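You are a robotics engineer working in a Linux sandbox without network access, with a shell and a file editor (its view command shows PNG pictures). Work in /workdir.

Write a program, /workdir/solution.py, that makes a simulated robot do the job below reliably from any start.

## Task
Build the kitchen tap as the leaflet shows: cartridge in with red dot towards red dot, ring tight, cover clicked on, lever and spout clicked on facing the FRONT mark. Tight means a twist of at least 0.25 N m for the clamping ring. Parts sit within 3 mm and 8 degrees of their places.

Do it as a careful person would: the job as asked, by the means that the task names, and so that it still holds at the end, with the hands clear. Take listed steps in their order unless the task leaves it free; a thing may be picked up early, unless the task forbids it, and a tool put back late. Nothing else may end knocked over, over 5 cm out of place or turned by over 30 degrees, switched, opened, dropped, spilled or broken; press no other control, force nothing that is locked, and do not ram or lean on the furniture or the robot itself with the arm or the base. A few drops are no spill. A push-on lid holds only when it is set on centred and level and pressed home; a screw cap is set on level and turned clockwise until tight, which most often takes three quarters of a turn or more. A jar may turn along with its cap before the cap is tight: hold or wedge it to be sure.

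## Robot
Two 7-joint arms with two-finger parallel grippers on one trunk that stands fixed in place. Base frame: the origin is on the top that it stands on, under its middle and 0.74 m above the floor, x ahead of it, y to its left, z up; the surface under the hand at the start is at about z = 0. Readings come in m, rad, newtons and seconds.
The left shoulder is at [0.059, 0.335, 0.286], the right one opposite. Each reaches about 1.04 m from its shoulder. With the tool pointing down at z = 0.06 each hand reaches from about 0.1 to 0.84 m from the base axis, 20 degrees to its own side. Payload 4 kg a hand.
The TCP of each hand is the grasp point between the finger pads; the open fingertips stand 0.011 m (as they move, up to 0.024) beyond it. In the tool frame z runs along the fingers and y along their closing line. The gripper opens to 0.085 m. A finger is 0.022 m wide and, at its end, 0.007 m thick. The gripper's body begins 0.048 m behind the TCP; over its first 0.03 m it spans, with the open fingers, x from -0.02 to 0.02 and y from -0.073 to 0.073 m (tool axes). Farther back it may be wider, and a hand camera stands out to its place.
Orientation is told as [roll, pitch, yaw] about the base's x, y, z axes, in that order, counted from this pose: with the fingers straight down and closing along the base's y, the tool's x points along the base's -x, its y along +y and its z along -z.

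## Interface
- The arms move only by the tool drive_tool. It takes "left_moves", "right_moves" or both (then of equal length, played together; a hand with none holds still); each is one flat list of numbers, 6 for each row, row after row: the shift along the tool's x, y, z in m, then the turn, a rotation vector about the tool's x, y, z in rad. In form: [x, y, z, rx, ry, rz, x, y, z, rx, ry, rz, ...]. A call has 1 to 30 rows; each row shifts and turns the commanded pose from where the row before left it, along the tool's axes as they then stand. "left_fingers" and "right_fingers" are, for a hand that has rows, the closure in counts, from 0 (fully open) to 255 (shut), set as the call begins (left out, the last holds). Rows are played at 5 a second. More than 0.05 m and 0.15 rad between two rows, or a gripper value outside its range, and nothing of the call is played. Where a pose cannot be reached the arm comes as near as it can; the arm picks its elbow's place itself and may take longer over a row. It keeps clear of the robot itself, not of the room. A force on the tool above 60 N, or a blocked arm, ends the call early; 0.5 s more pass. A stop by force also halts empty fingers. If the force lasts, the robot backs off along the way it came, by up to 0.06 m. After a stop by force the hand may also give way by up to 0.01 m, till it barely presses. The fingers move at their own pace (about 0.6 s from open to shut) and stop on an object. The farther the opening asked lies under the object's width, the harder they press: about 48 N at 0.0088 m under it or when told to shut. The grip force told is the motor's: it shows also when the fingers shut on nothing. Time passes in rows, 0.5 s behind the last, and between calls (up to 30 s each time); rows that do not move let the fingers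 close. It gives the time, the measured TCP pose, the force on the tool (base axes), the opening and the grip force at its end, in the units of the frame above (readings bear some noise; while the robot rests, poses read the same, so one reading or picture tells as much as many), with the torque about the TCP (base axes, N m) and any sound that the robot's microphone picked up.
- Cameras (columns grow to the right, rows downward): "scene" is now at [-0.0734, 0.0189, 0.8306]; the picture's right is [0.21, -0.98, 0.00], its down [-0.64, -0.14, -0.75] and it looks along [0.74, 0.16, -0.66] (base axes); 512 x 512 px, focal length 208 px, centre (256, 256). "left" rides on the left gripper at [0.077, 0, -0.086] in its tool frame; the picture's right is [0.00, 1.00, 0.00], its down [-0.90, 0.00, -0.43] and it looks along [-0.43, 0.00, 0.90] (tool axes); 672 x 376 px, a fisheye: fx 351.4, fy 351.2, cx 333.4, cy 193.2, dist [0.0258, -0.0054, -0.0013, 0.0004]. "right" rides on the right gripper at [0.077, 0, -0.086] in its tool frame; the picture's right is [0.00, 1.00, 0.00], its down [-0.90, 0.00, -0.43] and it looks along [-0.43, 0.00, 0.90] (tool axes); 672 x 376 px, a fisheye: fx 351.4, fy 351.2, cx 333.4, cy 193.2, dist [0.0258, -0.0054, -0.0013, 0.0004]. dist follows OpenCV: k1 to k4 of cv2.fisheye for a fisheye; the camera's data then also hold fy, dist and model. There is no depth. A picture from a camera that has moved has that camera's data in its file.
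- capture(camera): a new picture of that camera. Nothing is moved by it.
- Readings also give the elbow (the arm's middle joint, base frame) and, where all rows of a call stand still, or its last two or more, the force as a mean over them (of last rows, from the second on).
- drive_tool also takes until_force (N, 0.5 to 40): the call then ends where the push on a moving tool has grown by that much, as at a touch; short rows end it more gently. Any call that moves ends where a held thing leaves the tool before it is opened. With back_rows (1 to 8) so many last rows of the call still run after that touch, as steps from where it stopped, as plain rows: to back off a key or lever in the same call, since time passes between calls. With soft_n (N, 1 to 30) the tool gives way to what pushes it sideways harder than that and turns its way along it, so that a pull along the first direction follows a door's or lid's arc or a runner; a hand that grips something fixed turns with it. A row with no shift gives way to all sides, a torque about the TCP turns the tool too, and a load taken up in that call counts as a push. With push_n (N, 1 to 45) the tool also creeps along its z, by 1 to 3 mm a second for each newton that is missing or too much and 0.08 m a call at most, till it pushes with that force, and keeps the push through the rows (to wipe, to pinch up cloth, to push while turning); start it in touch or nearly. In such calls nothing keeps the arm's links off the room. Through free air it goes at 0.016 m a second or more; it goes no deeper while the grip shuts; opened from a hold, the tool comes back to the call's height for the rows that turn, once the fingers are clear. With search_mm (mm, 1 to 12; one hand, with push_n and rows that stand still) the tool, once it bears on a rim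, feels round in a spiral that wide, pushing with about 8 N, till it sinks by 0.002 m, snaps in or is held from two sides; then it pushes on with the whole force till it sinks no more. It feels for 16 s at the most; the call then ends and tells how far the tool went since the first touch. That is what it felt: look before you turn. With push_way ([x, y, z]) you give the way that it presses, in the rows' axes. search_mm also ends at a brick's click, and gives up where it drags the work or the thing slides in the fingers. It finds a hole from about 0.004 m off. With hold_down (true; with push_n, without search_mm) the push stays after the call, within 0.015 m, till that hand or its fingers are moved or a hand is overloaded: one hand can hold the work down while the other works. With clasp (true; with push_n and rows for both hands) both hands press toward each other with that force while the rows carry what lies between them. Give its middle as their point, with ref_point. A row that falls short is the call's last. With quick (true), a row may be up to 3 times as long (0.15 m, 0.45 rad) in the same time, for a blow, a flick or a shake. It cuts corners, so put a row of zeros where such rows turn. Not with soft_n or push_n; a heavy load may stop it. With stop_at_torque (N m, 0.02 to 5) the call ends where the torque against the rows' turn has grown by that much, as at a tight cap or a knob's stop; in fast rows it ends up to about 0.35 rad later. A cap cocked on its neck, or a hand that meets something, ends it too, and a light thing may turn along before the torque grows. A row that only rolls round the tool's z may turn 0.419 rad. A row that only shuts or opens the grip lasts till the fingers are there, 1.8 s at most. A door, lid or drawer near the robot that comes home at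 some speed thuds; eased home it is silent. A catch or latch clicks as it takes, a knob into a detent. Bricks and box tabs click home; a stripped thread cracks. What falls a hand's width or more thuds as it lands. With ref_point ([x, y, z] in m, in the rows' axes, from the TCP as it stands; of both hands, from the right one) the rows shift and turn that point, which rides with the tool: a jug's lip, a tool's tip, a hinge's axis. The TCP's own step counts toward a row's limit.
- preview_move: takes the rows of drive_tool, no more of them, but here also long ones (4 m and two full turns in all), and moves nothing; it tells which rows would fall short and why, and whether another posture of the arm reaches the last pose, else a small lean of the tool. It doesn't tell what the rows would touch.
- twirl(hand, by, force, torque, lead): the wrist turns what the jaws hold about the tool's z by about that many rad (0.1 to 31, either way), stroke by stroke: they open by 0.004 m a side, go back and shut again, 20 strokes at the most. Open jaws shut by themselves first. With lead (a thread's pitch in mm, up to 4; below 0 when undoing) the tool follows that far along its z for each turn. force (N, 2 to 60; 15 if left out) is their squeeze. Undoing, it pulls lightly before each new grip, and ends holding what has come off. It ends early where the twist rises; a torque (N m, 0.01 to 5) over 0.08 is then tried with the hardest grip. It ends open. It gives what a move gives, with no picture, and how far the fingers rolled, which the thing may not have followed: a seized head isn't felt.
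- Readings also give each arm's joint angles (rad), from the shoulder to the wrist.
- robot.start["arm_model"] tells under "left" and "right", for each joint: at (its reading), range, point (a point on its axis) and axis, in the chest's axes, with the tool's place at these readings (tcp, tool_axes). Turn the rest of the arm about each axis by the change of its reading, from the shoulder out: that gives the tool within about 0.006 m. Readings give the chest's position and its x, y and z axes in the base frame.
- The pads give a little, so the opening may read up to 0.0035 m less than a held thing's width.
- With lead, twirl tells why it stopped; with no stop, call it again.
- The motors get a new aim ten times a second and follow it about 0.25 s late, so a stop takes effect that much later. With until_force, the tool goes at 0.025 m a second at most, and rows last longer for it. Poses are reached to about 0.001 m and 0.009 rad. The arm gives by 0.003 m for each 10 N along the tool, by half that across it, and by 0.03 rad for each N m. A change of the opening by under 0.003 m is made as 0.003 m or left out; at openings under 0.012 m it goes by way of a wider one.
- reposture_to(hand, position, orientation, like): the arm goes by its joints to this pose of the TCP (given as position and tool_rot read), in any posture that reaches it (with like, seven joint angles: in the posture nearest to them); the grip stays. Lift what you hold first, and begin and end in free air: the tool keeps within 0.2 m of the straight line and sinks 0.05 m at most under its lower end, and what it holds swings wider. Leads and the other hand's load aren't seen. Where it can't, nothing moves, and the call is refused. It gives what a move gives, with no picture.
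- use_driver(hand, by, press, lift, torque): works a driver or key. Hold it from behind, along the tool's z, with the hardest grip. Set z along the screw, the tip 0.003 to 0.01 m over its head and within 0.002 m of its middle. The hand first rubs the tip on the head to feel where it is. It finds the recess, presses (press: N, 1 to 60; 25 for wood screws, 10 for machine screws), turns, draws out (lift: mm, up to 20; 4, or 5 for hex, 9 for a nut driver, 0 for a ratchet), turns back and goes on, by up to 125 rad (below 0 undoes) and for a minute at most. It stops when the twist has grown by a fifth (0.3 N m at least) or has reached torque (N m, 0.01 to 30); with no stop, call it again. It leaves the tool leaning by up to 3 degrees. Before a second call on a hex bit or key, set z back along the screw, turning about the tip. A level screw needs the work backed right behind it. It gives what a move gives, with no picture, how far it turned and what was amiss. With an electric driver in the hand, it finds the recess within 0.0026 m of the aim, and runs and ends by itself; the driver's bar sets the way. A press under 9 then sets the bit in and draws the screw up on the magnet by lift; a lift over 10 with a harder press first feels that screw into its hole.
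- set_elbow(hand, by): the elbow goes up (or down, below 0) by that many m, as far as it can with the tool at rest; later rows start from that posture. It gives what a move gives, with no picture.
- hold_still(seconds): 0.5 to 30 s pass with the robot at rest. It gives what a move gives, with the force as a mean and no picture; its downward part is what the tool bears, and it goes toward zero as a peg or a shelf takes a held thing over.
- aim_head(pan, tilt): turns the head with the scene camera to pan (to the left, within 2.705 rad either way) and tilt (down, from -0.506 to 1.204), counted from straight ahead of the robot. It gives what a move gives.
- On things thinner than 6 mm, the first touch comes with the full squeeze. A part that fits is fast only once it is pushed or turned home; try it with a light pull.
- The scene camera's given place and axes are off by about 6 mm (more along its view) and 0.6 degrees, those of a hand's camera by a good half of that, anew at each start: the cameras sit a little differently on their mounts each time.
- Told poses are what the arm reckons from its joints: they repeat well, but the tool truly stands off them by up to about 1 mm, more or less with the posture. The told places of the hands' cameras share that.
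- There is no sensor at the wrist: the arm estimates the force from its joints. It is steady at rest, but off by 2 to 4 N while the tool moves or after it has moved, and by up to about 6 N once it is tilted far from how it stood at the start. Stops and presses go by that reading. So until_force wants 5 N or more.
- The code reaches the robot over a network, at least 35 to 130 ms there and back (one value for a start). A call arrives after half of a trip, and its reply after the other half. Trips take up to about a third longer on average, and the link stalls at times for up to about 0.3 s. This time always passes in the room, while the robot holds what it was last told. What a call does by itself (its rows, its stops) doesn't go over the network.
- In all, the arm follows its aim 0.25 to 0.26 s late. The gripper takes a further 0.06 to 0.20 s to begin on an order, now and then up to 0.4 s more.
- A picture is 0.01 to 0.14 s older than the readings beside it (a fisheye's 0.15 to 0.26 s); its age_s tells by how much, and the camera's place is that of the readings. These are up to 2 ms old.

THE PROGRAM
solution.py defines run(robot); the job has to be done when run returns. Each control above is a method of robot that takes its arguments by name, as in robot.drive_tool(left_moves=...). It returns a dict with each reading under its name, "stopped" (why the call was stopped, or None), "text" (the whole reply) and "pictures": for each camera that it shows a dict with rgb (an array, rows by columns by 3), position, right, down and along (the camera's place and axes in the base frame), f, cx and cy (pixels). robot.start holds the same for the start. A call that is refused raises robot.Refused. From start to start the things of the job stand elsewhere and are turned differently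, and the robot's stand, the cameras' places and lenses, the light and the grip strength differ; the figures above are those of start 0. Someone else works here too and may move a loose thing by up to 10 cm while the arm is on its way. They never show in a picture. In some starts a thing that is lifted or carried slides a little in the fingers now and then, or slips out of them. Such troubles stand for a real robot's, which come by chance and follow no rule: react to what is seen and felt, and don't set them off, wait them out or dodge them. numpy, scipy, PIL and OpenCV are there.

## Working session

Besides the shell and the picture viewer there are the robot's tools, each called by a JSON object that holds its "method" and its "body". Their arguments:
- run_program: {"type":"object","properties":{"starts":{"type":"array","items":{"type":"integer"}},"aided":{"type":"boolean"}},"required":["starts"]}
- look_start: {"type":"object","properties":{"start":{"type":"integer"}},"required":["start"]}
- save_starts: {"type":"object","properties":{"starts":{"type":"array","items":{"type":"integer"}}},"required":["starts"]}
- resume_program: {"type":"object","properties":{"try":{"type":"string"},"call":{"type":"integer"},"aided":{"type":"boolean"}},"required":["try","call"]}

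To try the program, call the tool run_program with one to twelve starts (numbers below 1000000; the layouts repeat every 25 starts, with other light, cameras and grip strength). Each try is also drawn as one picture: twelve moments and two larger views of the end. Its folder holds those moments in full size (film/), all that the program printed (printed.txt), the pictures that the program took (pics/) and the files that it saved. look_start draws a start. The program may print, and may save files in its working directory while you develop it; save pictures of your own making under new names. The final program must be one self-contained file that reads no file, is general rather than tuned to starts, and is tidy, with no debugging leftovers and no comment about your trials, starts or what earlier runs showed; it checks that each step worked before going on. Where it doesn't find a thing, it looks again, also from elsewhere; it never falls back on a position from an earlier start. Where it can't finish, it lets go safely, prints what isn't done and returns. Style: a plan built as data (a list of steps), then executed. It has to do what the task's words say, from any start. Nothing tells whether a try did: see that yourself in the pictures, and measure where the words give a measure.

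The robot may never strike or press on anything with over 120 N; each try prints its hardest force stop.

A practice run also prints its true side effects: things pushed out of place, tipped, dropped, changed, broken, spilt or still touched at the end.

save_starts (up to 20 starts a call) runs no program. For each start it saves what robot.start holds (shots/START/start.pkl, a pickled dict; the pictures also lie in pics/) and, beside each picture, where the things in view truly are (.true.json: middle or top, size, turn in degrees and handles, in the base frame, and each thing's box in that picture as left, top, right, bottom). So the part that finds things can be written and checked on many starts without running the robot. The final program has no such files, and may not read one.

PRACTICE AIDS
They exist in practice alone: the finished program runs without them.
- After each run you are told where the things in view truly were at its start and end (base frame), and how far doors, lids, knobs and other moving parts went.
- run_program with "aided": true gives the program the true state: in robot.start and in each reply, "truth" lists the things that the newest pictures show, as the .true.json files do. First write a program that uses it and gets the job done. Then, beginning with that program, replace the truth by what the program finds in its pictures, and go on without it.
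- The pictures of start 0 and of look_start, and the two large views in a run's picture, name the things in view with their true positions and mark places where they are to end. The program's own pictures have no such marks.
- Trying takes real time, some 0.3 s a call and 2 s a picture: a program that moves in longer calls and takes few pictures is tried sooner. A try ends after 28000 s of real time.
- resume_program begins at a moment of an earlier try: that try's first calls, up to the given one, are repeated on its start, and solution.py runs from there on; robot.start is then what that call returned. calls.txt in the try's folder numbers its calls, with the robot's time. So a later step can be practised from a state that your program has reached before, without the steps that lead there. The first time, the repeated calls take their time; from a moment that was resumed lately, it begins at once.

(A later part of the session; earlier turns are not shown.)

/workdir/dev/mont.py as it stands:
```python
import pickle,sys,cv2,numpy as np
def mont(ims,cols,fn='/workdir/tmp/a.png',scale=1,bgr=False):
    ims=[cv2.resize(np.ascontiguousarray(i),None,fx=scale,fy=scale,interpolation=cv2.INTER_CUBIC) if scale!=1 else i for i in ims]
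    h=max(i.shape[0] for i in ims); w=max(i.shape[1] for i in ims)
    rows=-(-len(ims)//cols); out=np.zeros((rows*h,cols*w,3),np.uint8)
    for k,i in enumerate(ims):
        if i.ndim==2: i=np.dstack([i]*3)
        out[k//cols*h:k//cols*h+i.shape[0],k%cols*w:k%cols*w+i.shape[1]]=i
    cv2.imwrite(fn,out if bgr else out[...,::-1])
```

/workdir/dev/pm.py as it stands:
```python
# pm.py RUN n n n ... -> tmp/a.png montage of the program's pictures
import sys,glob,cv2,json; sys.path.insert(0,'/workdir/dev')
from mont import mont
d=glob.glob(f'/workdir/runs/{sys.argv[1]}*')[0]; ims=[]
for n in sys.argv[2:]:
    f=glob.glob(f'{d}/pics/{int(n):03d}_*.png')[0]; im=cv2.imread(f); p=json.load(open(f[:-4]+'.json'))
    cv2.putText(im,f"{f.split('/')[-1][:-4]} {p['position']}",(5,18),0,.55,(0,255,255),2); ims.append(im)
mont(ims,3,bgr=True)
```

{"method": "run_program", "body": {"starts": [435,436,437,438,439,440,441,442,443,444,445,446], "aided": false}}

```text
start 435: the program ran to its end; ended at 1056 s after 523 calls; force stops 0; side effects: none; picture: runs/053_start435/film.png
truly, at the start (base frame, m): tap slab middle [0.421, 0.0, 0.047], turned 43.0 degrees; tap cartridge middle [0.228, -0.206, 0.052], turned 38.0 degrees; clamping ring middle [0.293, -0.165, 0.016], turned -62.0 degrees; tap cover middle [0.199, -0.102, 0.018], turned 38.0 degrees; tap lever middle [0.478, 0.199, 0.015], turned -178.0 degrees; tap spout middle [0.594, 0.233, 0.08], turned 45.0 degrees; tap leaflet middle [0.2, 0.198, 0.133], turned 47.0 degrees; spout parts board middle [0.566, 0.198, 0.018], turned 45.0 degrees; valve parts board middle [0.226, -0.137, 0.009], turned 38.0 degrees
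truly, at the end (base frame, m): tap slab middle [0.421, 0.0, 0.047], turned 43.0 degrees; tap cover middle [0.445, 0.05, 0.095], turned -9.0 degrees; tap lever middle [0.471, 0.021, 0.121], turned 43.0 degrees; tap spout middle [0.414, -0.064, 0.116], turned 43.0 degrees
Done: cartridge in, red dot towards red dot
Done: clamping ring tight
Done: cover clicked on
Done: lever clicked on, facing FRONT
Done: spout clicked in, facing FRONT

start 436: the program ran to its end; ended at 1059 s after 528 calls; force stops 0; side effects: none; picture: runs/053_start436/film.png
truly, at the start (base frame, m): tap slab middle [0.521, -0.018, 0.047], turned -50.0 degrees; tap cartridge middle [0.269, -0.243, 0.052], turned 42.0 degrees; clamping ring middle [0.331, -0.214, 0.016], turned 128.0 degrees; tap cover middle [0.233, -0.141, 0.018], turned 42.0 degrees; tap lever middle [0.61, 0.188, 0.029], turned 51.0 degrees; tap spout middle [0.676, 0.25, 0.08], turned 51.0 degrees; tap leaflet middle [0.304, 0.226, 0.133], turned 47.0 degrees; valve parts board middle [0.263, -0.174, 0.009], turned 42.0 degrees; spout parts board middle [0.651, 0.212, 0.018], turned 51.0 degrees
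truly, at the end (base frame, m): tap slab middle [0.521, -0.018, 0.047], turned -50.0 degrees; tap cover middle [0.57, -0.046, 0.095], turned -8.0 degrees; tap lever middle [0.54, -0.07, 0.121], turned -51.0 degrees; tap spout middle [0.458, -0.009, 0.116], turned -50.0 degrees; tap leaflet middle [0.304, 0.226, 0.133], turned 47.0 degrees
Done: cartridge in, red dot towards red dot
Done: clamping ring tight
Done: cover clicked on
Done: lever clicked on, facing FRONT
Done: spout clicked in, facing FRONT

start 437: the program ran to its end; ended at 991 s after 518 calls; force stops 0; side effects: none; picture: runs/053_start437/film.png
truly, at the start (base frame, m): tap slab middle [0.472, 0.066, 0.047], turned -51.0 degrees; tap cartridge middle [0.279, -0.241, 0.052], turned 34.0 degrees; clamping ring middle [0.348, -0.194, 0.016], turned 34.0 degrees; tap cover middle [0.249, -0.153, 0.018], turned 166.0 degrees; tap lever middle [0.593, 0.178, 0.029], turned 45.0 degrees; tap spout middle [0.665, 0.233, 0.08], turned 45.0 degrees; tap leaflet middle [0.299, 0.224, 0.133], turned 47.0 degrees; valve parts board middle [0.283, -0.172, 0.009], turned 34.0 degrees; spout parts board middle [0.636, 0.198, 0.018], turned 45.0 degrees
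truly, at the end (base frame, m): tap slab middle [0.472, 0.066, 0.047], turned -51.0 degrees; tap cover middle [0.52, 0.038, 0.095], turned 115.0 degrees; tap lever middle [0.49, 0.014, 0.121], turned -52.0 degrees; tap spout middle [0.409, 0.077, 0.116], turned -51.0 degrees; tap leaflet middle [0.299, 0.224, 0.133], turned 47.0 degrees
Done: cartridge in, red dot towards red dot
Done: clamping ring tight
Done: cover clicked on
Done: lever clicked on, facing FRONT
Done: spout clicked in, facing FRONT

start 438: the program ran to its end; ended at 1076 s after 546 calls; force stops 0; side effects: none; picture: runs/053_start438/film.png
truly, at the start (base frame, m): tap slab middle [0.484, 0.001, 0.047], turned 33.0 degrees; tap cartridge middle [0.306, -0.21, 0.052], turned 45.0 degrees; clamping ring middle [0.366, -0.151, 0.016], turned 45.0 degrees; tap cover middle [0.272, -0.129, 0.018], turned 22.0 degrees; tap lever middle [0.599, 0.182, 0.029], turned 44.0 degrees; tap spout middle [0.672, 0.236, 0.08], turned 44.0 degrees; tap leaflet middle [0.359, 0.289, 0.133], turned 39.0 degrees; valve parts board middle [0.297, -0.141, 0.009], turned 45.0 degrees; spout parts board middle [0.643, 0.201, 0.018], turned 44.0 degrees
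truly, at the end (base frame, m): tap slab middle [0.484, 0.001, 0.047], turned 33.0 degrees; tap cover middle [0.517, 0.046, 0.095], turned -6.0 degrees; tap lever middle [0.538, 0.014, 0.121], turned 33.0 degrees; tap spout middle [0.467, -0.061, 0.116], turned 33.0 degrees; tap leaflet middle [0.359, 0.289, 0.133], turned 39.0 degrees
Setback: the cartridge slipped out of the fingers
Done: cartridge in, red dot towards red dot
Done: clamping ring tight
Done: cover clicked on
Done: lever clicked on, facing FRONT
Done: spout clicked in, facing FRONT

start 439: the program ran to its end; ended at 999 s after 517 calls; force stops 0; side effects: none; picture: runs/053_start439/film.png
truly, at the start (base frame, m): tap slab middle [0.442, 0.06, 0.047], turned 51.0 degrees; tap cartridge middle [0.294, -0.221, 0.052], turned 48.0 degrees; clamping ring middle [0.335, -0.164, 0.016], turned -175.0 degrees; tap cover middle [0.248, -0.123, 0.018], turned 48.0 degrees; tap lever middle [0.61, 0.2, 0.029], turned 38.0 degrees; tap spout middle [0.688, 0.246, 0.08], turned 38.0 degrees; tap leaflet middle [0.283, 0.203, 0.133], turned 44.0 degrees; valve parts board middle [0.281, -0.153, 0.009], turned 48.0 degrees; spout parts board middle [0.655, 0.215, 0.018], turned 38.0 degrees
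truly, at the end (base frame, m): tap slab middle [0.442, 0.06, 0.047], turned 51.0 degrees; tap cover middle [0.459, 0.114, 0.095], turned 9.0 degrees; tap lever middle [0.488, 0.089, 0.121], turned 50.0 degrees; tap spout middle [0.444, -0.004, 0.116], turned 50.0 degrees; tap leaflet middle [0.283, 0.203, 0.133], turned 44.0 degrees
Done: cartridge in, red dot towards red dot
Done: clamping ring tight
Done: cover clicked on
Done: lever clicked on, facing FRONT
Done: spout clicked in, facing FRONT

start 440: the program ran to its end; ended at 1006 s after 513 calls; force stops 0; side effects: none; picture: runs/053_start440/film.png
truly, at the start (base frame, m): tap slab middle [0.514, 0.029, 0.047], turned -38.0 degrees; tap cartridge middle [0.332, -0.214, 0.052], turned 52.0 degrees; clamping ring middle [0.384, -0.147, 0.016], turned 52.0 degrees; tap cover middle [0.287, -0.109, 0.018], turned 48.0 degrees; tap lever middle [0.611, 0.189, 0.029], turned 49.0 degrees; tap spout middle [0.679, 0.25, 0.08], turned 49.0 degrees; tap leaflet middle [0.312, 0.245, 0.133], turned 46.0 degrees; valve parts board middle [0.315, -0.147, 0.009], turned 52.0 degrees; spout parts board middle [0.653, 0.213, 0.018], turned 50.0 degrees
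truly, at the end (base frame, m): tap slab middle [0.514, 0.029, 0.047], turned -38.0 degrees; tap cartridge middle [0.567, 0.012, 0.087], turned -38.0 degrees; tap cover middle [0.567, 0.013, 0.095], turned 10.0 degrees; tap lever middle [0.543, -0.018, 0.121], turned -39.0 degrees; tap spout middle [0.449, 0.027, 0.116], turned -39.0 degrees; tap leaflet middle [0.312, 0.245, 0.133], turned 46.0 degrees
Done: cartridge in, red dot towards red dot
Done: clamping ring tight
Done: cover clicked on
Done: lever clicked on, facing FRONT
Done: spout clicked in, facing FRONT

start 441: the program ran to its end; ended at 1048 s after 522 calls; force stops 0; side effects: none; picture: runs/053_start441/film.png
truly, at the start (base frame, m): tap slab middle [0.507, -0.007, 0.047], turned 94.0 degrees; tap cartridge middle [0.518, -0.305, 0.052], turned 95.0 degrees; clamping ring middle [0.511, -0.221, 0.016], turned 95.0 degrees; tap cover middle [0.415, -0.271, 0.018], turned 95.0 degrees; tap lever middle [0.44, 0.199, 0.029], turned 85.0 degrees; tap spout middle [0.46, 0.288, 0.08], turned 85.0 degrees; spout parts board middle [0.46, 0.243, 0.018], turned 85.0 degrees; tap leaflet middle [0.192, 0.003, 0.133], turned 89.0 degrees; valve parts board middle [0.46, -0.267, 0.009], turned 95.0 degrees
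truly, at the end (base frame, m): tap slab middle [0.507, -0.007, 0.047], turned 94.0 degrees; tap cover middle [0.483, 0.043, 0.095], turned 130.0 degrees; tap lever middle [0.522, 0.046, 0.121], turned 95.0 degrees; tap spout middle [0.553, -0.052, 0.116], turned 94.0 degrees
Done: cartridge in, red dot towards red dot
Done: clamping ring tight
Done: cover clicked on
Done: lever clicked on, facing FRONT
Done: spout clicked in, facing FRONT

start 442: the program ran to its end; ended at 1131 s after 573 calls; force stops 0; side effects: none; picture: runs/053_start442/film.png
truly, at the start (base frame, m): tap slab middle [0.483, 0.006, 0.047], turned -37.0 degrees; tap cartridge middle [0.292, -0.228, 0.052], turned 37.0 degrees; clamping ring middle [0.357, -0.202, 0.016], turned 83.0 degrees; tap cover middle [0.266, -0.122, 0.018], turned 37.0 degrees; tap lever middle [0.578, 0.146, 0.015], turned -1.0 degrees; tap spout middle [0.641, 0.216, 0.08], turned 49.0 degrees; tap leaflet middle [0.296, 0.233, 0.133], turned 44.0 degrees; valve parts board middle [0.293, -0.158, 0.009], turned 37.0 degrees; spout parts board middle [0.616, 0.178, 0.018], turned 49.0 degrees
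truly, at the end (base frame, m): tap slab middle [0.483, 0.006, 0.047], turned -37.0 degrees; tap cover middle [0.536, -0.01, 0.095], turned 1.0 degrees; tap lever middle [0.514, -0.041, 0.121], turned -37.0 degrees; tap spout middle [0.419, 0.002, 0.116], turned -38.0 degrees; tap leaflet middle [0.296, 0.233, 0.133], turned 44.0 degrees
Done: cartridge in, red dot towards red dot
Done: clamping ring tight
Done: cover clicked on
Setback: the hand met something on its way to the lever
Done: lever clicked on, facing FRONT
Done: spout clicked in, facing FRONT

start 443: the program ran to its end; ended at 1091 s after 519 calls; force stops 0; side effects: none; picture: runs/053_start443/film.png
truly, at the start (base frame, m): tap slab middle [0.478, 0.017, 0.047], turned -4.0 degrees; tap cartridge middle [0.292, -0.226, 0.052], turned 43.0 degrees; clamping ring middle [0.348, -0.148, 0.016], turned 170.0 degrees; tap cover middle [0.254, -0.124, 0.018], turned 43.0 degrees; tap lever middle [0.597, 0.185, 0.015], turned 131.0 degrees; tap spout middle [0.665, 0.233, 0.08], turned 45.0 degrees; tap leaflet middle [0.375, 0.301, 0.133], turned 42.0 degrees; spout parts board middle [0.636, 0.198, 0.018], turned 45.0 degrees; valve parts board middle [0.284, -0.157, 0.009], turned 43.0 degrees
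truly, at the end (base frame, m): tap slab middle [0.478, 0.017, 0.047], turned -4.0 degrees; tap cover middle [0.531, 0.033, 0.095], turned 9.0 degrees; tap lever middle [0.529, -0.005, 0.121], turned -4.0 degrees; tap spout middle [0.428, -0.022, 0.116], turned -4.0 degrees; tap leaflet middle [0.375, 0.301, 0.133], turned 42.0 degrees
Done: cartridge in, red dot towards red dot
Done: clamping ring tight
Done: cover clicked on
Done: lever clicked on, facing FRONT
Done: spout clicked in, facing FRONT

start 444: the program ran to its end; ended at 979 s after 510 calls; force stops 0; side effects: none; picture: runs/053_start444/film.png
truly, at the start (base frame, m): tap slab middle [0.504, -0.033, 0.047], turned -64.0 degrees; tap cartridge middle [0.275, -0.234, 0.052], turned 40.0 degrees; clamping ring middle [0.34, -0.181, 0.016], turned 40.0 degrees; tap cover middle [0.247, -0.152, 0.018], turned -151.0 degrees; tap lever middle [0.601, 0.194, 0.029], turned 38.0 degrees; tap spout middle [0.679, 0.24, 0.08], turned 38.0 degrees; tap leaflet middle [0.267, 0.206, 0.133], turned 42.0 degrees; valve parts board middle [0.272, -0.165, 0.009], turned 40.0 degrees; spout parts board middle [0.647, 0.209, 0.018], turned 38.0 degrees
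truly, at the end (base frame, m): tap slab middle [0.504, -0.033, 0.047], turned -64.0 degrees; tap cover middle [0.545, -0.071, 0.095], turned 176.0 degrees; tap lever middle [0.51, -0.087, 0.121], turned -64.0 degrees; tap spout middle [0.445, -0.009, 0.116], turned -63.0 degrees; tap leaflet middle [0.267, 0.206, 0.133], turned 42.0 degrees
Done: cartridge in, red dot towards red dot
Done: clamping ring tight
Done: cover clicked on
Done: lever clicked on, facing FRONT
Done: spout clicked in, facing FRONT

start 445: the program ran to its end; ended at 1048 s after 521 calls; force stops 0; side effects: none; picture: runs/053_start445/film.png
truly, at the start (base frame, m): tap slab middle [0.51, 0.005, 0.047], turned 73.0 degrees; tap cartridge middle [0.516, -0.291, 0.052], turned 89.0 degrees; clamping ring middle [0.533, -0.224, 0.016], turned 111.0 degrees; tap cover middle [0.416, -0.248, 0.018], turned 89.0 degrees; tap lever middle [0.446, 0.217, 0.029], turned 86.0 degrees; tap spout middle [0.463, 0.306, 0.08], turned 86.0 degrees; valve parts board middle [0.461, -0.248, 0.009], turned 89.0 degrees; spout parts board middle [0.465, 0.261, 0.018], turned 86.0 degrees; tap leaflet middle [0.205, -0.035, 0.133], turned 85.0 degrees
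truly, at the end (base frame, m): tap slab middle [0.51, 0.005, 0.047], turned 73.0 degrees; tap cover middle [0.506, 0.061, 0.095], turned 103.0 degrees; tap lever middle [0.542, 0.049, 0.121], turned 72.0 degrees; tap spout middle [0.536, -0.053, 0.116], turned 73.0 degrees
Done: cartridge in, red dot towards red dot
Done: clamping ring tight
Done: cover clicked on
Done: lever clicked on, facing FRONT
Done: spout clicked in, facing FRONT

start 446: the program ran to its end; ended at 1071 s after 532 calls; force stops 0; side effects: none; picture: runs/053_start446/film.png
truly, at the start (base frame, m): tap slab middle [0.46, 0.032, 0.047], turned -8.0 degrees; tap cartridge middle [0.306, -0.262, 0.052], turned 110.0 degrees; clamping ring middle [0.351, -0.176, 0.016], turned 57.0 degrees; tap cover middle [0.244, -0.156, 0.018], turned 57.0 degrees; tap lever middle [0.625, 0.215, 0.029], turned 41.0 degrees; tap spout middle [0.701, 0.265, 0.08], turned 41.0 degrees; tap leaflet middle [0.366, 0.286, 0.133], turned 46.0 degrees; valve parts board middle [0.282, -0.181, 0.009], turned 57.0 degrees; spout parts board middle [0.67, 0.232, 0.018], turned 41.0 degrees
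truly, at the end (base frame, m): tap slab middle [0.46, 0.032, 0.047], turned -8.0 degrees; tap cover middle [0.514, 0.045, 0.095], turned 21.0 degrees; tap lever middle [0.509, 0.007, 0.121], turned -8.0 degrees; tap spout middle [0.407, -0.004, 0.116], turned -7.0 degrees; tap leaflet middle [0.366, 0.286, 0.133], turned 46.0 degrees
Done: cartridge in, red dot towards red dot
Done: clamping ring tight
Done: cover clicked on
Done: lever clicked on, facing FRONT
Done: spout clicked in, facing FRONT
```

```bash
cd /workdir; python - <<'E'
import numpy as np
# start: slab x,y,yaw | cover xyz | lever xyz yaw | spout xyz yaw   (true, at the end)
D={435:(.421,0,43,.445,.05,.095,.471,.021,.121,43,.414,-.064,.116,43),436:(.521,-.018,-50,.57,-.046,.095,.54,-.07,.121,-51,.458,-.009,.116,-50),
437:(.472,.066,-51,.52,.038,.095,.49,.014,.121,-52,.409,.077,.116,-51),438:(.484,.001,33,.517,.046,.095,.538,.014,.121,33,.467,-.061,.116,33),
439:(.442,.06,51,.459,.114,.095,.488,.089,.121,50,.444,-.004,.116,50),440:(.514,.029,-38,.567,.013,.095,.543,-.018,.121,-39,.449,.027,.116,-39),
441:(.507,-.007,94,.483,.043,.095,.522,.046,.121,95,.553,-.052,.116,94),442:(.483,.006,-37,.536,-.01,.095,.514,-.041,.121,-37,.419,.002,.116,-38),
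443:(.478,.017,-4,.531,.033,.095,.529,-.005,.121,-4,.428,-.022,.116,-4),444:(.504,-.033,-64,.545,-.071,.095,.51,-.087,.121,-64,.445,-.009,.116,-63),
445:(.51,.005,73,.506,.061,.095,.542,.049,.121,72,.536,-.053,.116,73),446:(.46,.032,-8,.514,.045,.095,.509,.007,.121,-8,.407,-.004,.116,-7)}
for n,d in D.items():
    a=np.radians(d[2]); R=np.array([[np.cos(a),np.sin(a)],[-np.sin(a),np.cos(a)]]); f=lambda p,q:np.linalg.norm(R@(np.array(p)-d[:2])-q)*1e3
    print(n,f'cover {f(d[3:5],(.052,.02)):.1f} mm | lever {f(d[6:8],(.052,.02-.0385)):.1f} mm {d[9]-d[2]:+d} deg | spout {f(d[10:12],(-.048,.02-.062)):.1f} mm {d[13]-d[2]:+d} deg')
E
ls runs/053_start442/film; python - <<'E'
import glob
caps=[l.split() for l in open('/workdir/runs/053_start442/calls.txt') if 'capture' in l]
pics=sorted((f.split('/')[-1] for f in glob.glob('/workdir/runs/053_start442/pics/*.png')),key=lambda s:int(s.split('_')[0]))[3:]
for c,p in zip(caps,pics):
    if 320<int(c[0])<480: print(c[0],c[1],p[:-4],end=' | ')
E
```

```text
435 cover 0.4 mm | lever 1.1 mm +0 deg | spout 0.8 mm +0 deg
436 cover 1.1 mm | lever 0.4 mm -1 deg | spout 0.8 mm +0 deg
437 cover 0.3 mm | lever 0.4 mm -1 deg | spout 0.2 mm +0 deg
438 cover 0.3 mm | lever 0.4 mm +0 deg | spout 0.7 mm +0 deg
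439 cover 1.0 mm | lever 1.1 mm -1 deg | spout 0.5 mm -1 deg
440 cover 0.4 mm | lever 0.7 mm -1 deg | spout 2.0 mm -1 deg
441 cover 0.6 mm | lever 0.2 mm +1 deg | spout 0.8 mm +0 deg
442 cover 0.9 mm | lever 1.1 mm +0 deg | spout 0.8 mm -1 deg
443 cover 0.4 mm | lever 0.4 mm +0 deg | spout 0.9 mm +0 deg
444 cover 0.2 mm | lever 0.9 mm +0 deg | spout 0.8 mm +1 deg
445 cover 0.4 mm | lever 1.0 mm -1 deg | spout 0.2 mm +0 deg
446 cover 0.5 mm | lever 0.6 mm +0 deg | spout 1.2 mm +1 deg
00_0s.png
01_25s.png
02_66s.png
03_115s.png
04_168s.png
05_253s.png
06_365s.png
07_451s.png
08_636s.png
09_788s.png
10_1031s.png
11_1131s.png
332 674.3 372_right | 346 698.6 386_right | 349 707.0 390_right | 354 727.5 395_left | 359 738.5 400_left | 365 758.8 407_left | 372 768.4 414_left | 377 779.6 419_left | 381 793.7 424_left | 393 806.9 436_left | 397 811.1 440_left | 413 838.1 457_left | 418 848.4 462_left | 422 862.0 466_left | 434 875.3 479_left | 439 881.5 484_left | 450 893.6 495_left | 463 908.9 508_left | 476 935.5 522_left | 479 944.0 525_left | 
```

View /workdir/runs/053_start442/film.png

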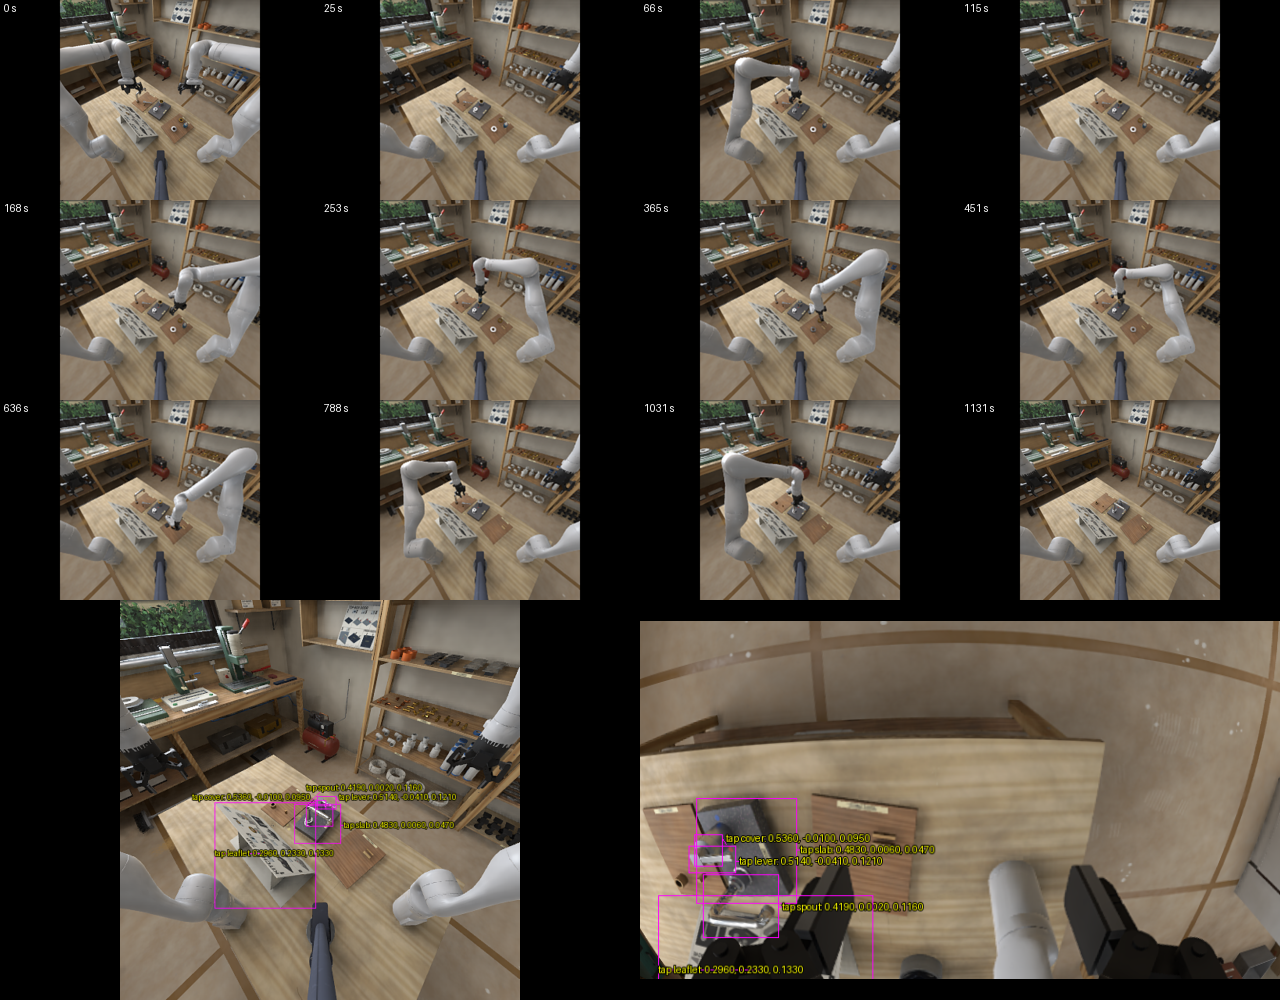

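```bash
cd /workdir && python dev/pm.py 053_start442 400 407 414 424 436 440 466 479 525; sed -n 360,372p runs/053_start442/calls.txt | tr '\n' ';'
```

```text
360 746.9 s drive_tool;361 748.5 s reposture_to;362 755.5 s reposture_to;363 757.4 s reposture_to;364 758.7 s hold_still;365 758.8 s capture;366 761.7 s drive_tool;367 762.8 s drive_tool;368 764.3 s drive_tool;369 765.8 s reposture_to;370 767.0 s drive_tool;371 768.3 s hold_still;372 768.4 s capture;
```

View /workdir/tmp/a.png

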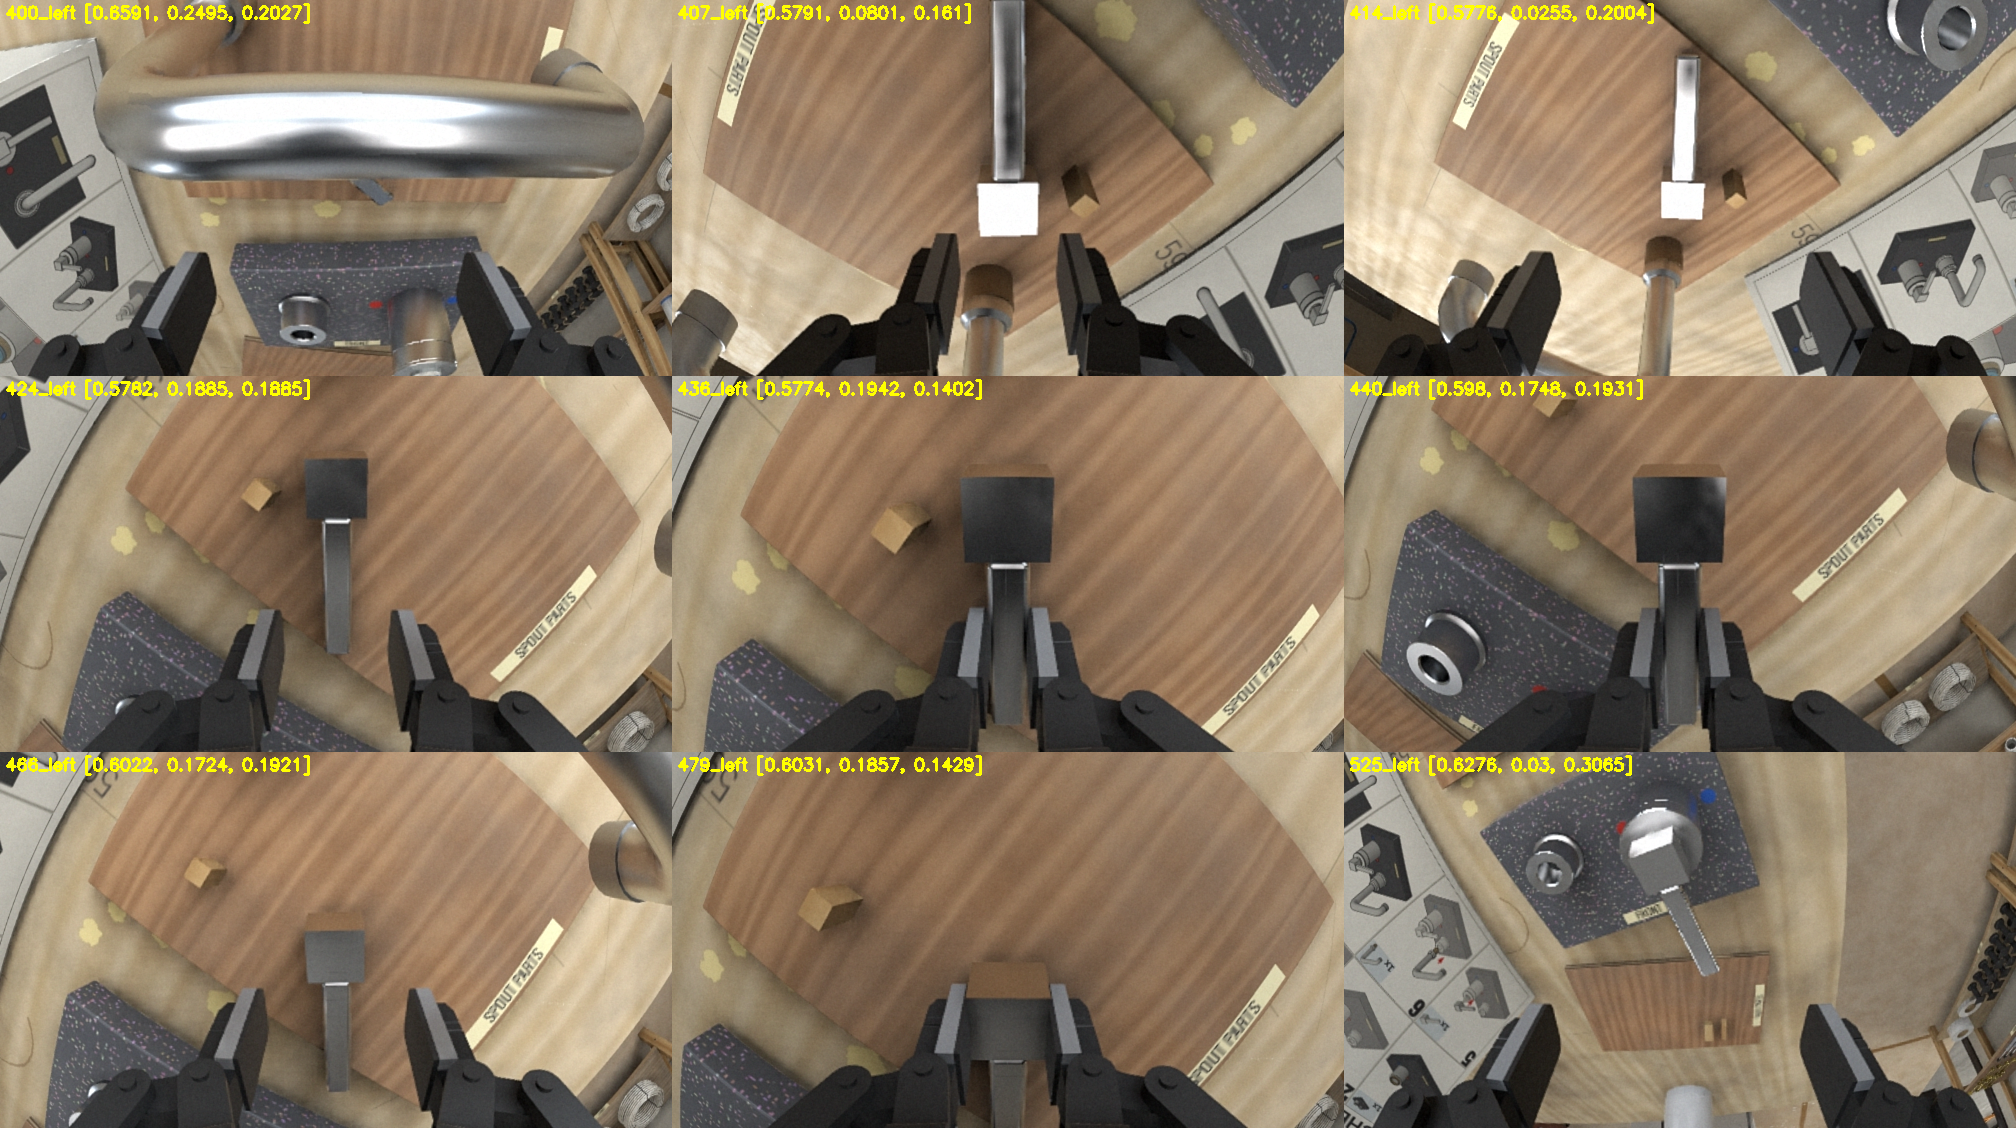

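{"method": "run_program", "body": {"starts": [447,448,449,450,451,452,453,454,455,456,457,459], "aided": false}}

```text
start 447: the program ran to its end; ended at 1100 s after 530 calls; force stops 0; side effects: none; picture: runs/054_start447/film.png
truly, at the start (base frame, m): tap slab middle [0.497, -0.052, 0.047], turned -46.0 degrees; tap cartridge middle [0.311, -0.234, 0.052], turned 54.0 degrees; clamping ring middle [0.361, -0.166, 0.016], turned 54.0 degrees; tap cover middle [0.244, -0.155, 0.018], turned -26.0 degrees; tap lever middle [0.589, 0.165, 0.029], turned 47.0 degrees; tap spout middle [0.659, 0.223, 0.08], turned 47.0 degrees; tap leaflet middle [0.234, 0.172, 0.133], turned 46.0 degrees; valve parts board middle [0.292, -0.168, 0.009], turned 54.0 degrees; spout parts board middle [0.632, 0.187, 0.018], turned 47.0 degrees
truly, at the end (base frame, m): tap slab middle [0.497, -0.052, 0.047], turned -46.0 degrees; tap cover middle [0.548, -0.076, 0.095], turned -71.0 degrees; tap lever middle [0.52, -0.103, 0.121], turned -46.0 degrees; tap spout middle [0.435, -0.048, 0.116], turned -44.0 degrees
Done: cartridge in, red dot towards red dot
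Done: clamping ring tight
Done: cover clicked on
Done: lever clicked on, facing FRONT
Done: spout clicked in, facing FRONT

start 448: the program ran to its end; ended at 1669 s after 810 calls; force stops 0; side effects: none; picture: runs/054_start448/film.png
truly, at the start (base frame, m): tap slab middle [0.483, -0.023, 0.047], turned -52.0 degrees; tap cartridge middle [0.341, -0.293, 0.026], turned 57.0 degrees; clamping ring middle [0.337, -0.174, 0.016], turned 54.0 degrees; tap cover middle [0.231, -0.148, 0.018], turned 54.0 degrees; tap lever middle [0.61, 0.195, 0.029], turned 43.0 degrees; tap spout middle [0.684, 0.248, 0.08], turned 43.0 degrees; spout parts board middle [0.654, 0.214, 0.018], turned 43.0 degrees; tap leaflet middle [0.242, 0.17, 0.133], turned 42.0 degrees; valve parts board middle [0.267, -0.175, 0.009], turned 54.0 degrees
truly, at the end (base frame, m): tap slab middle [0.483, -0.023, 0.047], turned -52.0 degrees; tap cartridge middle [0.531, -0.051, 0.088], turned -52.0 degrees; tap cover middle [0.531, -0.051, 0.095], turned -131.0 degrees; tap lever middle [0.5, -0.075, 0.121], turned -52.0 degrees; tap spout middle [0.421, -0.012, 0.116], turned -51.0 degrees
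Done: cartridge in, red dot towards red dot
Done: clamping ring tight
Setback: the cover slipped out of the fingers
Setback: the cover slipped out of the fingers
Done: cover clicked on
Setback: the lever slipped out of the fingers
Done: lever clicked on, facing FRONT
Done: spout clicked in, facing FRONT

start 449: the program ran to its end; ended at 1059 s after 512 calls; force stops 0; side effects: none; picture: runs/054_start449/film.png
truly, at the start (base frame, m): tap slab middle [0.47, 0.014, 0.047], turned 124.0 degrees; tap cartridge middle [0.316, -0.226, 0.052], turned 54.0 degrees; clamping ring middle [0.366, -0.158, 0.016], turned 54.0 degrees; tap cover middle [0.26, -0.133, 0.018], turned 54.0 degrees; tap lever middle [0.593, 0.178, 0.029], turned 45.0 degrees; tap spout middle [0.665, 0.233, 0.08], turned 45.0 degrees; tap leaflet middle [0.269, 0.203, 0.133], turned 38.0 degrees; valve parts board middle [0.297, -0.16, 0.009], turned 54.0 degrees; spout parts board middle [0.636, 0.198, 0.018], turned 45.0 degrees
truly, at the end (base frame, m): tap slab middle [0.47, 0.014, 0.047], turned 124.0 degrees; tap cover middle [0.424, 0.046, 0.095], turned 28.0 degrees; tap lever middle [0.456, 0.068, 0.121], turned 124.0 degrees; tap spout middle [0.532, -0.002, 0.116], turned 124.0 degrees; tap leaflet middle [0.269, 0.203, 0.133], turned 38.0 degrees
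Done: cartridge in, red dot towards red dot
Done: clamping ring tight
Done: cover clicked on
Done: lever clicked on, facing FRONT
Done: spout clicked in, facing FRONT

start 450: the program ran to its end; ended at 1335 s after 664 calls; force stops 0; side effects: none; picture: runs/054_start450/film.png
truly, at the start (base frame, m): tap slab middle [0.54, 0.008, 0.047], turned 6.0 degrees; tap cartridge middle [0.568, -0.271, 0.052], turned 80.0 degrees; clamping ring middle [0.586, -0.174, 0.016], turned -144.0 degrees; tap cover middle [0.477, -0.212, 0.018], turned 80.0 degrees; tap lever middle [0.496, 0.161, 0.011], turned 26.0 degrees; tap spout middle [0.505, 0.335, 0.08], turned 90.0 degrees; tap leaflet middle [0.249, -0.058, 0.133], turned 88.0 degrees; spout parts board middle [0.51, 0.29, 0.018], turned 90.0 degrees; valve parts board middle [0.521, -0.22, 0.009], turned 80.0 degrees
truly, at the end (base frame, m): tap slab middle [0.54, 0.008, 0.047], turned 6.0 degrees; tap cover middle [0.59, 0.034, 0.095], turned 85.0 degrees; tap lever middle [0.594, -0.004, 0.121], turned 6.0 degrees; tap spout middle [0.496, -0.039, 0.116], turned 6.0 degrees
Done: cartridge in, red dot towards red dot
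Done: clamping ring tight
Done: cover clicked on
Setback: the lever slipped out of the fingers
Setback: the lever slipped out of the fingers
Setback: the lever slipped out of the fingers
Done: lever clicked on, facing FRONT
Done: spout clicked in, facing FRONT

start 451: the program ran to its end; ended at 1104 s after 552 calls; force stops 0; side effects: none; picture: runs/054_start451/film.png
truly, at the start (base frame, m): tap slab middle [0.462, 0.017, 0.047], turned -58.0 degrees; tap cartridge middle [0.277, -0.245, 0.052], turned 41.0 degrees; clamping ring middle [0.34, -0.19, 0.016], turned 41.0 degrees; tap cover middle [0.237, -0.162, 0.018], turned -54.0 degrees; tap lever middle [0.582, 0.171, 0.029], turned 42.0 degrees; tap spout middle [0.656, 0.223, 0.08], turned 42.0 degrees; tap leaflet middle [0.339, 0.255, 0.133], turned 43.0 degrees; valve parts board middle [0.272, -0.176, 0.009], turned 41.0 degrees; spout parts board middle [0.626, 0.189, 0.018], turned 42.0 degrees
truly, at the end (base frame, m): tap slab middle [0.462, 0.017, 0.047], turned -58.0 degrees; tap cover middle [0.507, -0.017, 0.095], turned -18.0 degrees; tap lever middle [0.474, -0.037, 0.121], turned -58.0 degrees; tap spout middle [0.401, 0.036, 0.116], turned -59.0 degrees; tap leaflet middle [0.339, 0.255, 0.133], turned 43.0 degrees
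Done: cartridge in, red dot towards red dot
Done: clamping ring tight
Done: cover clicked on
Done: lever clicked on, facing FRONT
Setback: the spout slipped out of the fingers
Done: spout clicked in, facing FRONT

start 452: the program ran to its end; ended at 1036 s after 511 calls; force stops 0; side effects: none; picture: runs/054_start452/film.png
truly, at the start (base frame, m): tap slab middle [0.492, -0.009, 0.047], turned 36.0 degrees; tap cartridge middle [0.277, -0.248, 0.052], turned 41.0 degrees; clamping ring middle [0.34, -0.193, 0.016], turned 41.0 degrees; tap cover middle [0.254, -0.143, 0.018], turned 61.0 degrees; tap lever middle [0.615, 0.189, 0.029], turned 50.0 degrees; tap spout middle [0.681, 0.251, 0.08], turned 50.0 degrees; tap leaflet middle [0.315, 0.225, 0.133], turned 44.0 degrees; spout parts board middle [0.656, 0.213, 0.018], turned 50.0 degrees; valve parts board middle [0.272, -0.179, 0.009], turned 41.0 degrees
truly, at the end (base frame, m): tap slab middle [0.492, -0.009, 0.047], turned 36.0 degrees; tap cover middle [0.522, 0.037, 0.095], turned 37.0 degrees; tap lever middle [0.545, 0.006, 0.121], turned 36.0 degrees; tap spout middle [0.478, -0.072, 0.116], turned 36.0 degrees; tap leaflet middle [0.315, 0.225, 0.133], turned 44.0 degrees
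Done: cartridge in, red dot towards red dot
Done: clamping ring tight
Done: cover clicked on
Done: lever clicked on, facing FRONT
Done: spout clicked in, facing FRONT

start 453: the program ran to its end; ended at 1112 s after 539 calls; force stops 0; side effects: none; picture: runs/054_start453/film.png
truly, at the start (base frame, m): tap slab middle [0.468, 0.001, 0.047], turned 43.0 degrees; tap cartridge middle [0.315, -0.215, 0.052], turned 45.0 degrees; clamping ring middle [0.374, -0.155, 0.016], turned 45.0 degrees; tap cover middle [0.274, -0.114, 0.018], turned 45.0 degrees; tap lever middle [0.583, 0.178, 0.015], turned -52.0 degrees; tap spout middle [0.67, 0.244, 0.08], turned 56.0 degrees; tap leaflet middle [0.34, 0.277, 0.133], turned 41.0 degrees; valve parts board middle [0.306, -0.146, 0.009], turned 45.0 degrees; spout parts board middle [0.649, 0.204, 0.018], turned 56.0 degrees
truly, at the end (base frame, m): tap slab middle [0.468, 0.001, 0.047], turned 43.0 degrees; tap cover middle [0.493, 0.051, 0.095], turned 27.0 degrees; tap lever middle [0.519, 0.022, 0.121], turned 43.0 degrees; tap spout middle [0.462, -0.063, 0.116], turned 43.0 degrees; tap leaflet middle [0.34, 0.277, 0.133], turned 41.0 degrees
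Done: cartridge in, red dot towards red dot
Done: clamping ring tight
Done: cover clicked on
Done: lever clicked on, facing FRONT
Done: spout clicked in, facing FRONT

start 454: the program ran to its end; ended at 1023 s after 511 calls; force stops 0; side effects: none; picture: runs/054_start454/film.png
truly, at the start (base frame, m): tap slab middle [0.5, -0.008, 0.047], turned 64.0 degrees; tap cartridge middle [0.285, -0.215, 0.052], turned -58.0 degrees; clamping ring middle [0.355, -0.171, 0.016], turned -137.0 degrees; tap cover middle [0.256, -0.125, 0.018], turned 33.0 degrees; tap lever middle [0.593, 0.178, 0.029], turned 45.0 degrees; tap spout middle [0.665, 0.233, 0.08], turned 45.0 degrees; tap leaflet middle [0.272, 0.192, 0.133], turned 45.0 degrees; spout parts board middle [0.636, 0.198, 0.018], turned 45.0 degrees; valve parts board middle [0.28, -0.163, 0.009], turned 33.0 degrees
truly, at the end (base frame, m): tap slab middle [0.5, -0.008, 0.047], turned 64.0 degrees; tap cover middle [0.505, 0.048, 0.095], turned 12.0 degrees; tap lever middle [0.54, 0.03, 0.121], turned 64.0 degrees; tap spout middle [0.517, -0.07, 0.116], turned 64.0 degrees
Done: cartridge in, red dot towards red dot
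Done: clamping ring tight
Done: cover clicked on
Done: lever clicked on, facing FRONT
Done: spout clicked in, facing FRONT

start 455: the program ran to its end; ended at 1314 s after 645 calls; force stops 0; side effects: none; picture: runs/054_start455/film.png
truly, at the start (base frame, m): tap slab middle [0.469, 0.031, 0.047], turned -50.0 degrees; tap cartridge middle [0.285, -0.221, 0.052], turned 42.0 degrees; clamping ring middle [0.347, -0.165, 0.016], turned 42.0 degrees; tap cover middle [0.269, -0.126, 0.018], turned -14.0 degrees; tap lever middle [0.617, 0.186, 0.029], turned 52.0 degrees; tap spout middle [0.682, 0.25, 0.08], turned 52.0 degrees; tap leaflet middle [0.314, 0.246, 0.133], turned 46.0 degrees; valve parts board middle [0.279, -0.152, 0.009], turned 42.0 degrees; spout parts board middle [0.658, 0.212, 0.018], turned 52.0 degrees
truly, at the end (base frame, m): tap slab middle [0.469, 0.031, 0.047], turned -50.0 degrees; tap cartridge middle [0.518, 0.004, 0.087], turned -51.0 degrees; tap cover middle [0.518, 0.004, 0.095], turned -72.0 degrees; tap lever middle [0.488, -0.021, 0.121], turned -51.0 degrees; tap spout middle [0.406, 0.04, 0.116], turned -50.0 degrees; tap leaflet middle [0.314, 0.246, 0.133], turned 46.0 degrees
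Done: cartridge in, red dot towards red dot
Setback: the clamping ring slipped out of the fingers
Done: clamping ring tight
Setback: the cover slipped out of the fingers
Setback: the cover slipped out of the fingers
Done: cover clicked on
Done: lever clicked on, facing FRONT
Done: spout clicked in, facing FRONT

start 456: the program ran to its end; ended at 1234 s after 595 calls; force stops 0; side effects: none; picture: runs/054_start456/film.png
truly, at the start (base frame, m): tap slab middle [0.441, 0.07, 0.047], turned 133.0 degrees; tap cartridge middle [0.224, -0.129, 0.035], turned -4.0 degrees; clamping ring middle [0.29, -0.131, 0.016], turned -164.0 degrees; tap cover middle [0.213, -0.09, 0.018], turned 47.0 degrees; tap lever middle [0.581, 0.231, 0.029], turned 52.0 degrees; tap spout middle [0.646, 0.295, 0.08], turned 52.0 degrees; tap leaflet middle [0.287, 0.284, 0.133], turned 45.0 degrees; spout parts board middle [0.622, 0.257, 0.018], turned 52.0 degrees; valve parts board middle [0.246, -0.123, 0.009], turned 47.0 degrees
truly, at the end (base frame, m): tap slab middle [0.441, 0.07, 0.047], turned 133.0 degrees; tap cover middle [0.391, 0.095, 0.095], turned 30.0 degrees; tap lever middle [0.42, 0.121, 0.121], turned 132.0 degrees; tap spout middle [0.505, 0.063, 0.116], turned 132.0 degrees; tap leaflet middle [0.287, 0.284, 0.133], turned 45.0 degrees
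Done: cartridge in, red dot towards red dot
Done: clamping ring tight
Done: cover clicked on
Done: lever clicked on, facing FRONT
Done: spout clicked in, facing FRONT

start 457: the program ran to its end; ended at 1174 s after 574 calls; force stops 0; side effects: none; picture: runs/054_start457/film.png
truly, at the start (base frame, m): tap slab middle [0.419, 0.071, 0.047], turned -133.0 degrees; tap cartridge middle [0.268, -0.178, 0.052], turned 47.0 degrees; clamping ring middle [0.325, -0.117, 0.016], turned 47.0 degrees; tap cover middle [0.223, -0.08, 0.018], turned 47.0 degrees; tap lever middle [0.558, 0.193, 0.015], turned 64.0 degrees; tap spout middle [0.629, 0.269, 0.08], turned 45.0 degrees; tap leaflet middle [0.27, 0.272, 0.133], turned 40.0 degrees; spout parts board middle [0.601, 0.233, 0.018], turned 45.0 degrees; valve parts board middle [0.256, -0.11, 0.009], turned 47.0 degrees
truly, at the end (base frame, m): tap slab middle [0.419, 0.071, 0.047], turned -133.0 degrees; tap cover middle [0.398, 0.019, 0.095], turned 3.0 degrees; tap lever middle [0.37, 0.046, 0.121], turned -133.0 degrees; tap spout middle [0.421, 0.136, 0.116], turned -134.0 degrees; tap leaflet middle [0.27, 0.272, 0.133], turned 40.0 degrees
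Done: cartridge in, red dot towards red dot
Setback: the hand met something on its way to the clamping ring
Done: clamping ring tight
Done: cover clicked on
Done: lever clicked on, facing FRONT
Done: spout clicked in, facing FRONT

start 459: the program ran to its end; ended at 1073 s after 528 calls; force stops 0; side effects: none; picture: runs/054_start459/film.png
truly, at the start (base frame, m): tap slab middle [0.523, -0.01, 0.047], turned 132.0 degrees; tap cartridge middle [0.292, -0.234, 0.052], turned 52.0 degrees; clamping ring middle [0.345, -0.168, 0.016], turned 52.0 degrees; tap cover middle [0.251, -0.129, 0.018], turned -47.0 degrees; tap lever middle [0.624, 0.208, 0.029], turned 40.0 degrees; tap spout middle [0.7, 0.258, 0.08], turned 40.0 degrees; tap leaflet middle [0.299, 0.237, 0.133], turned 46.0 degrees; valve parts board middle [0.275, -0.167, 0.009], turned 52.0 degrees; spout parts board middle [0.669, 0.225, 0.018], turned 40.0 degrees
truly, at the end (base frame, m): tap slab middle [0.523, -0.009, 0.047], turned 132.0 degrees; tap cover middle [0.474, 0.016, 0.095], turned -96.0 degrees; tap lever middle [0.503, 0.042, 0.121], turned 131.0 degrees; tap spout middle [0.587, -0.017, 0.116], turned 132.0 degrees; tap leaflet middle [0.299, 0.237, 0.133], turned 46.0 degrees
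Done: cartridge in, red dot towards red dot
Done: clamping ring tight
Done: cover clicked on
Done: lever clicked on, facing FRONT
Done: spout clicked in, facing FRONT
```

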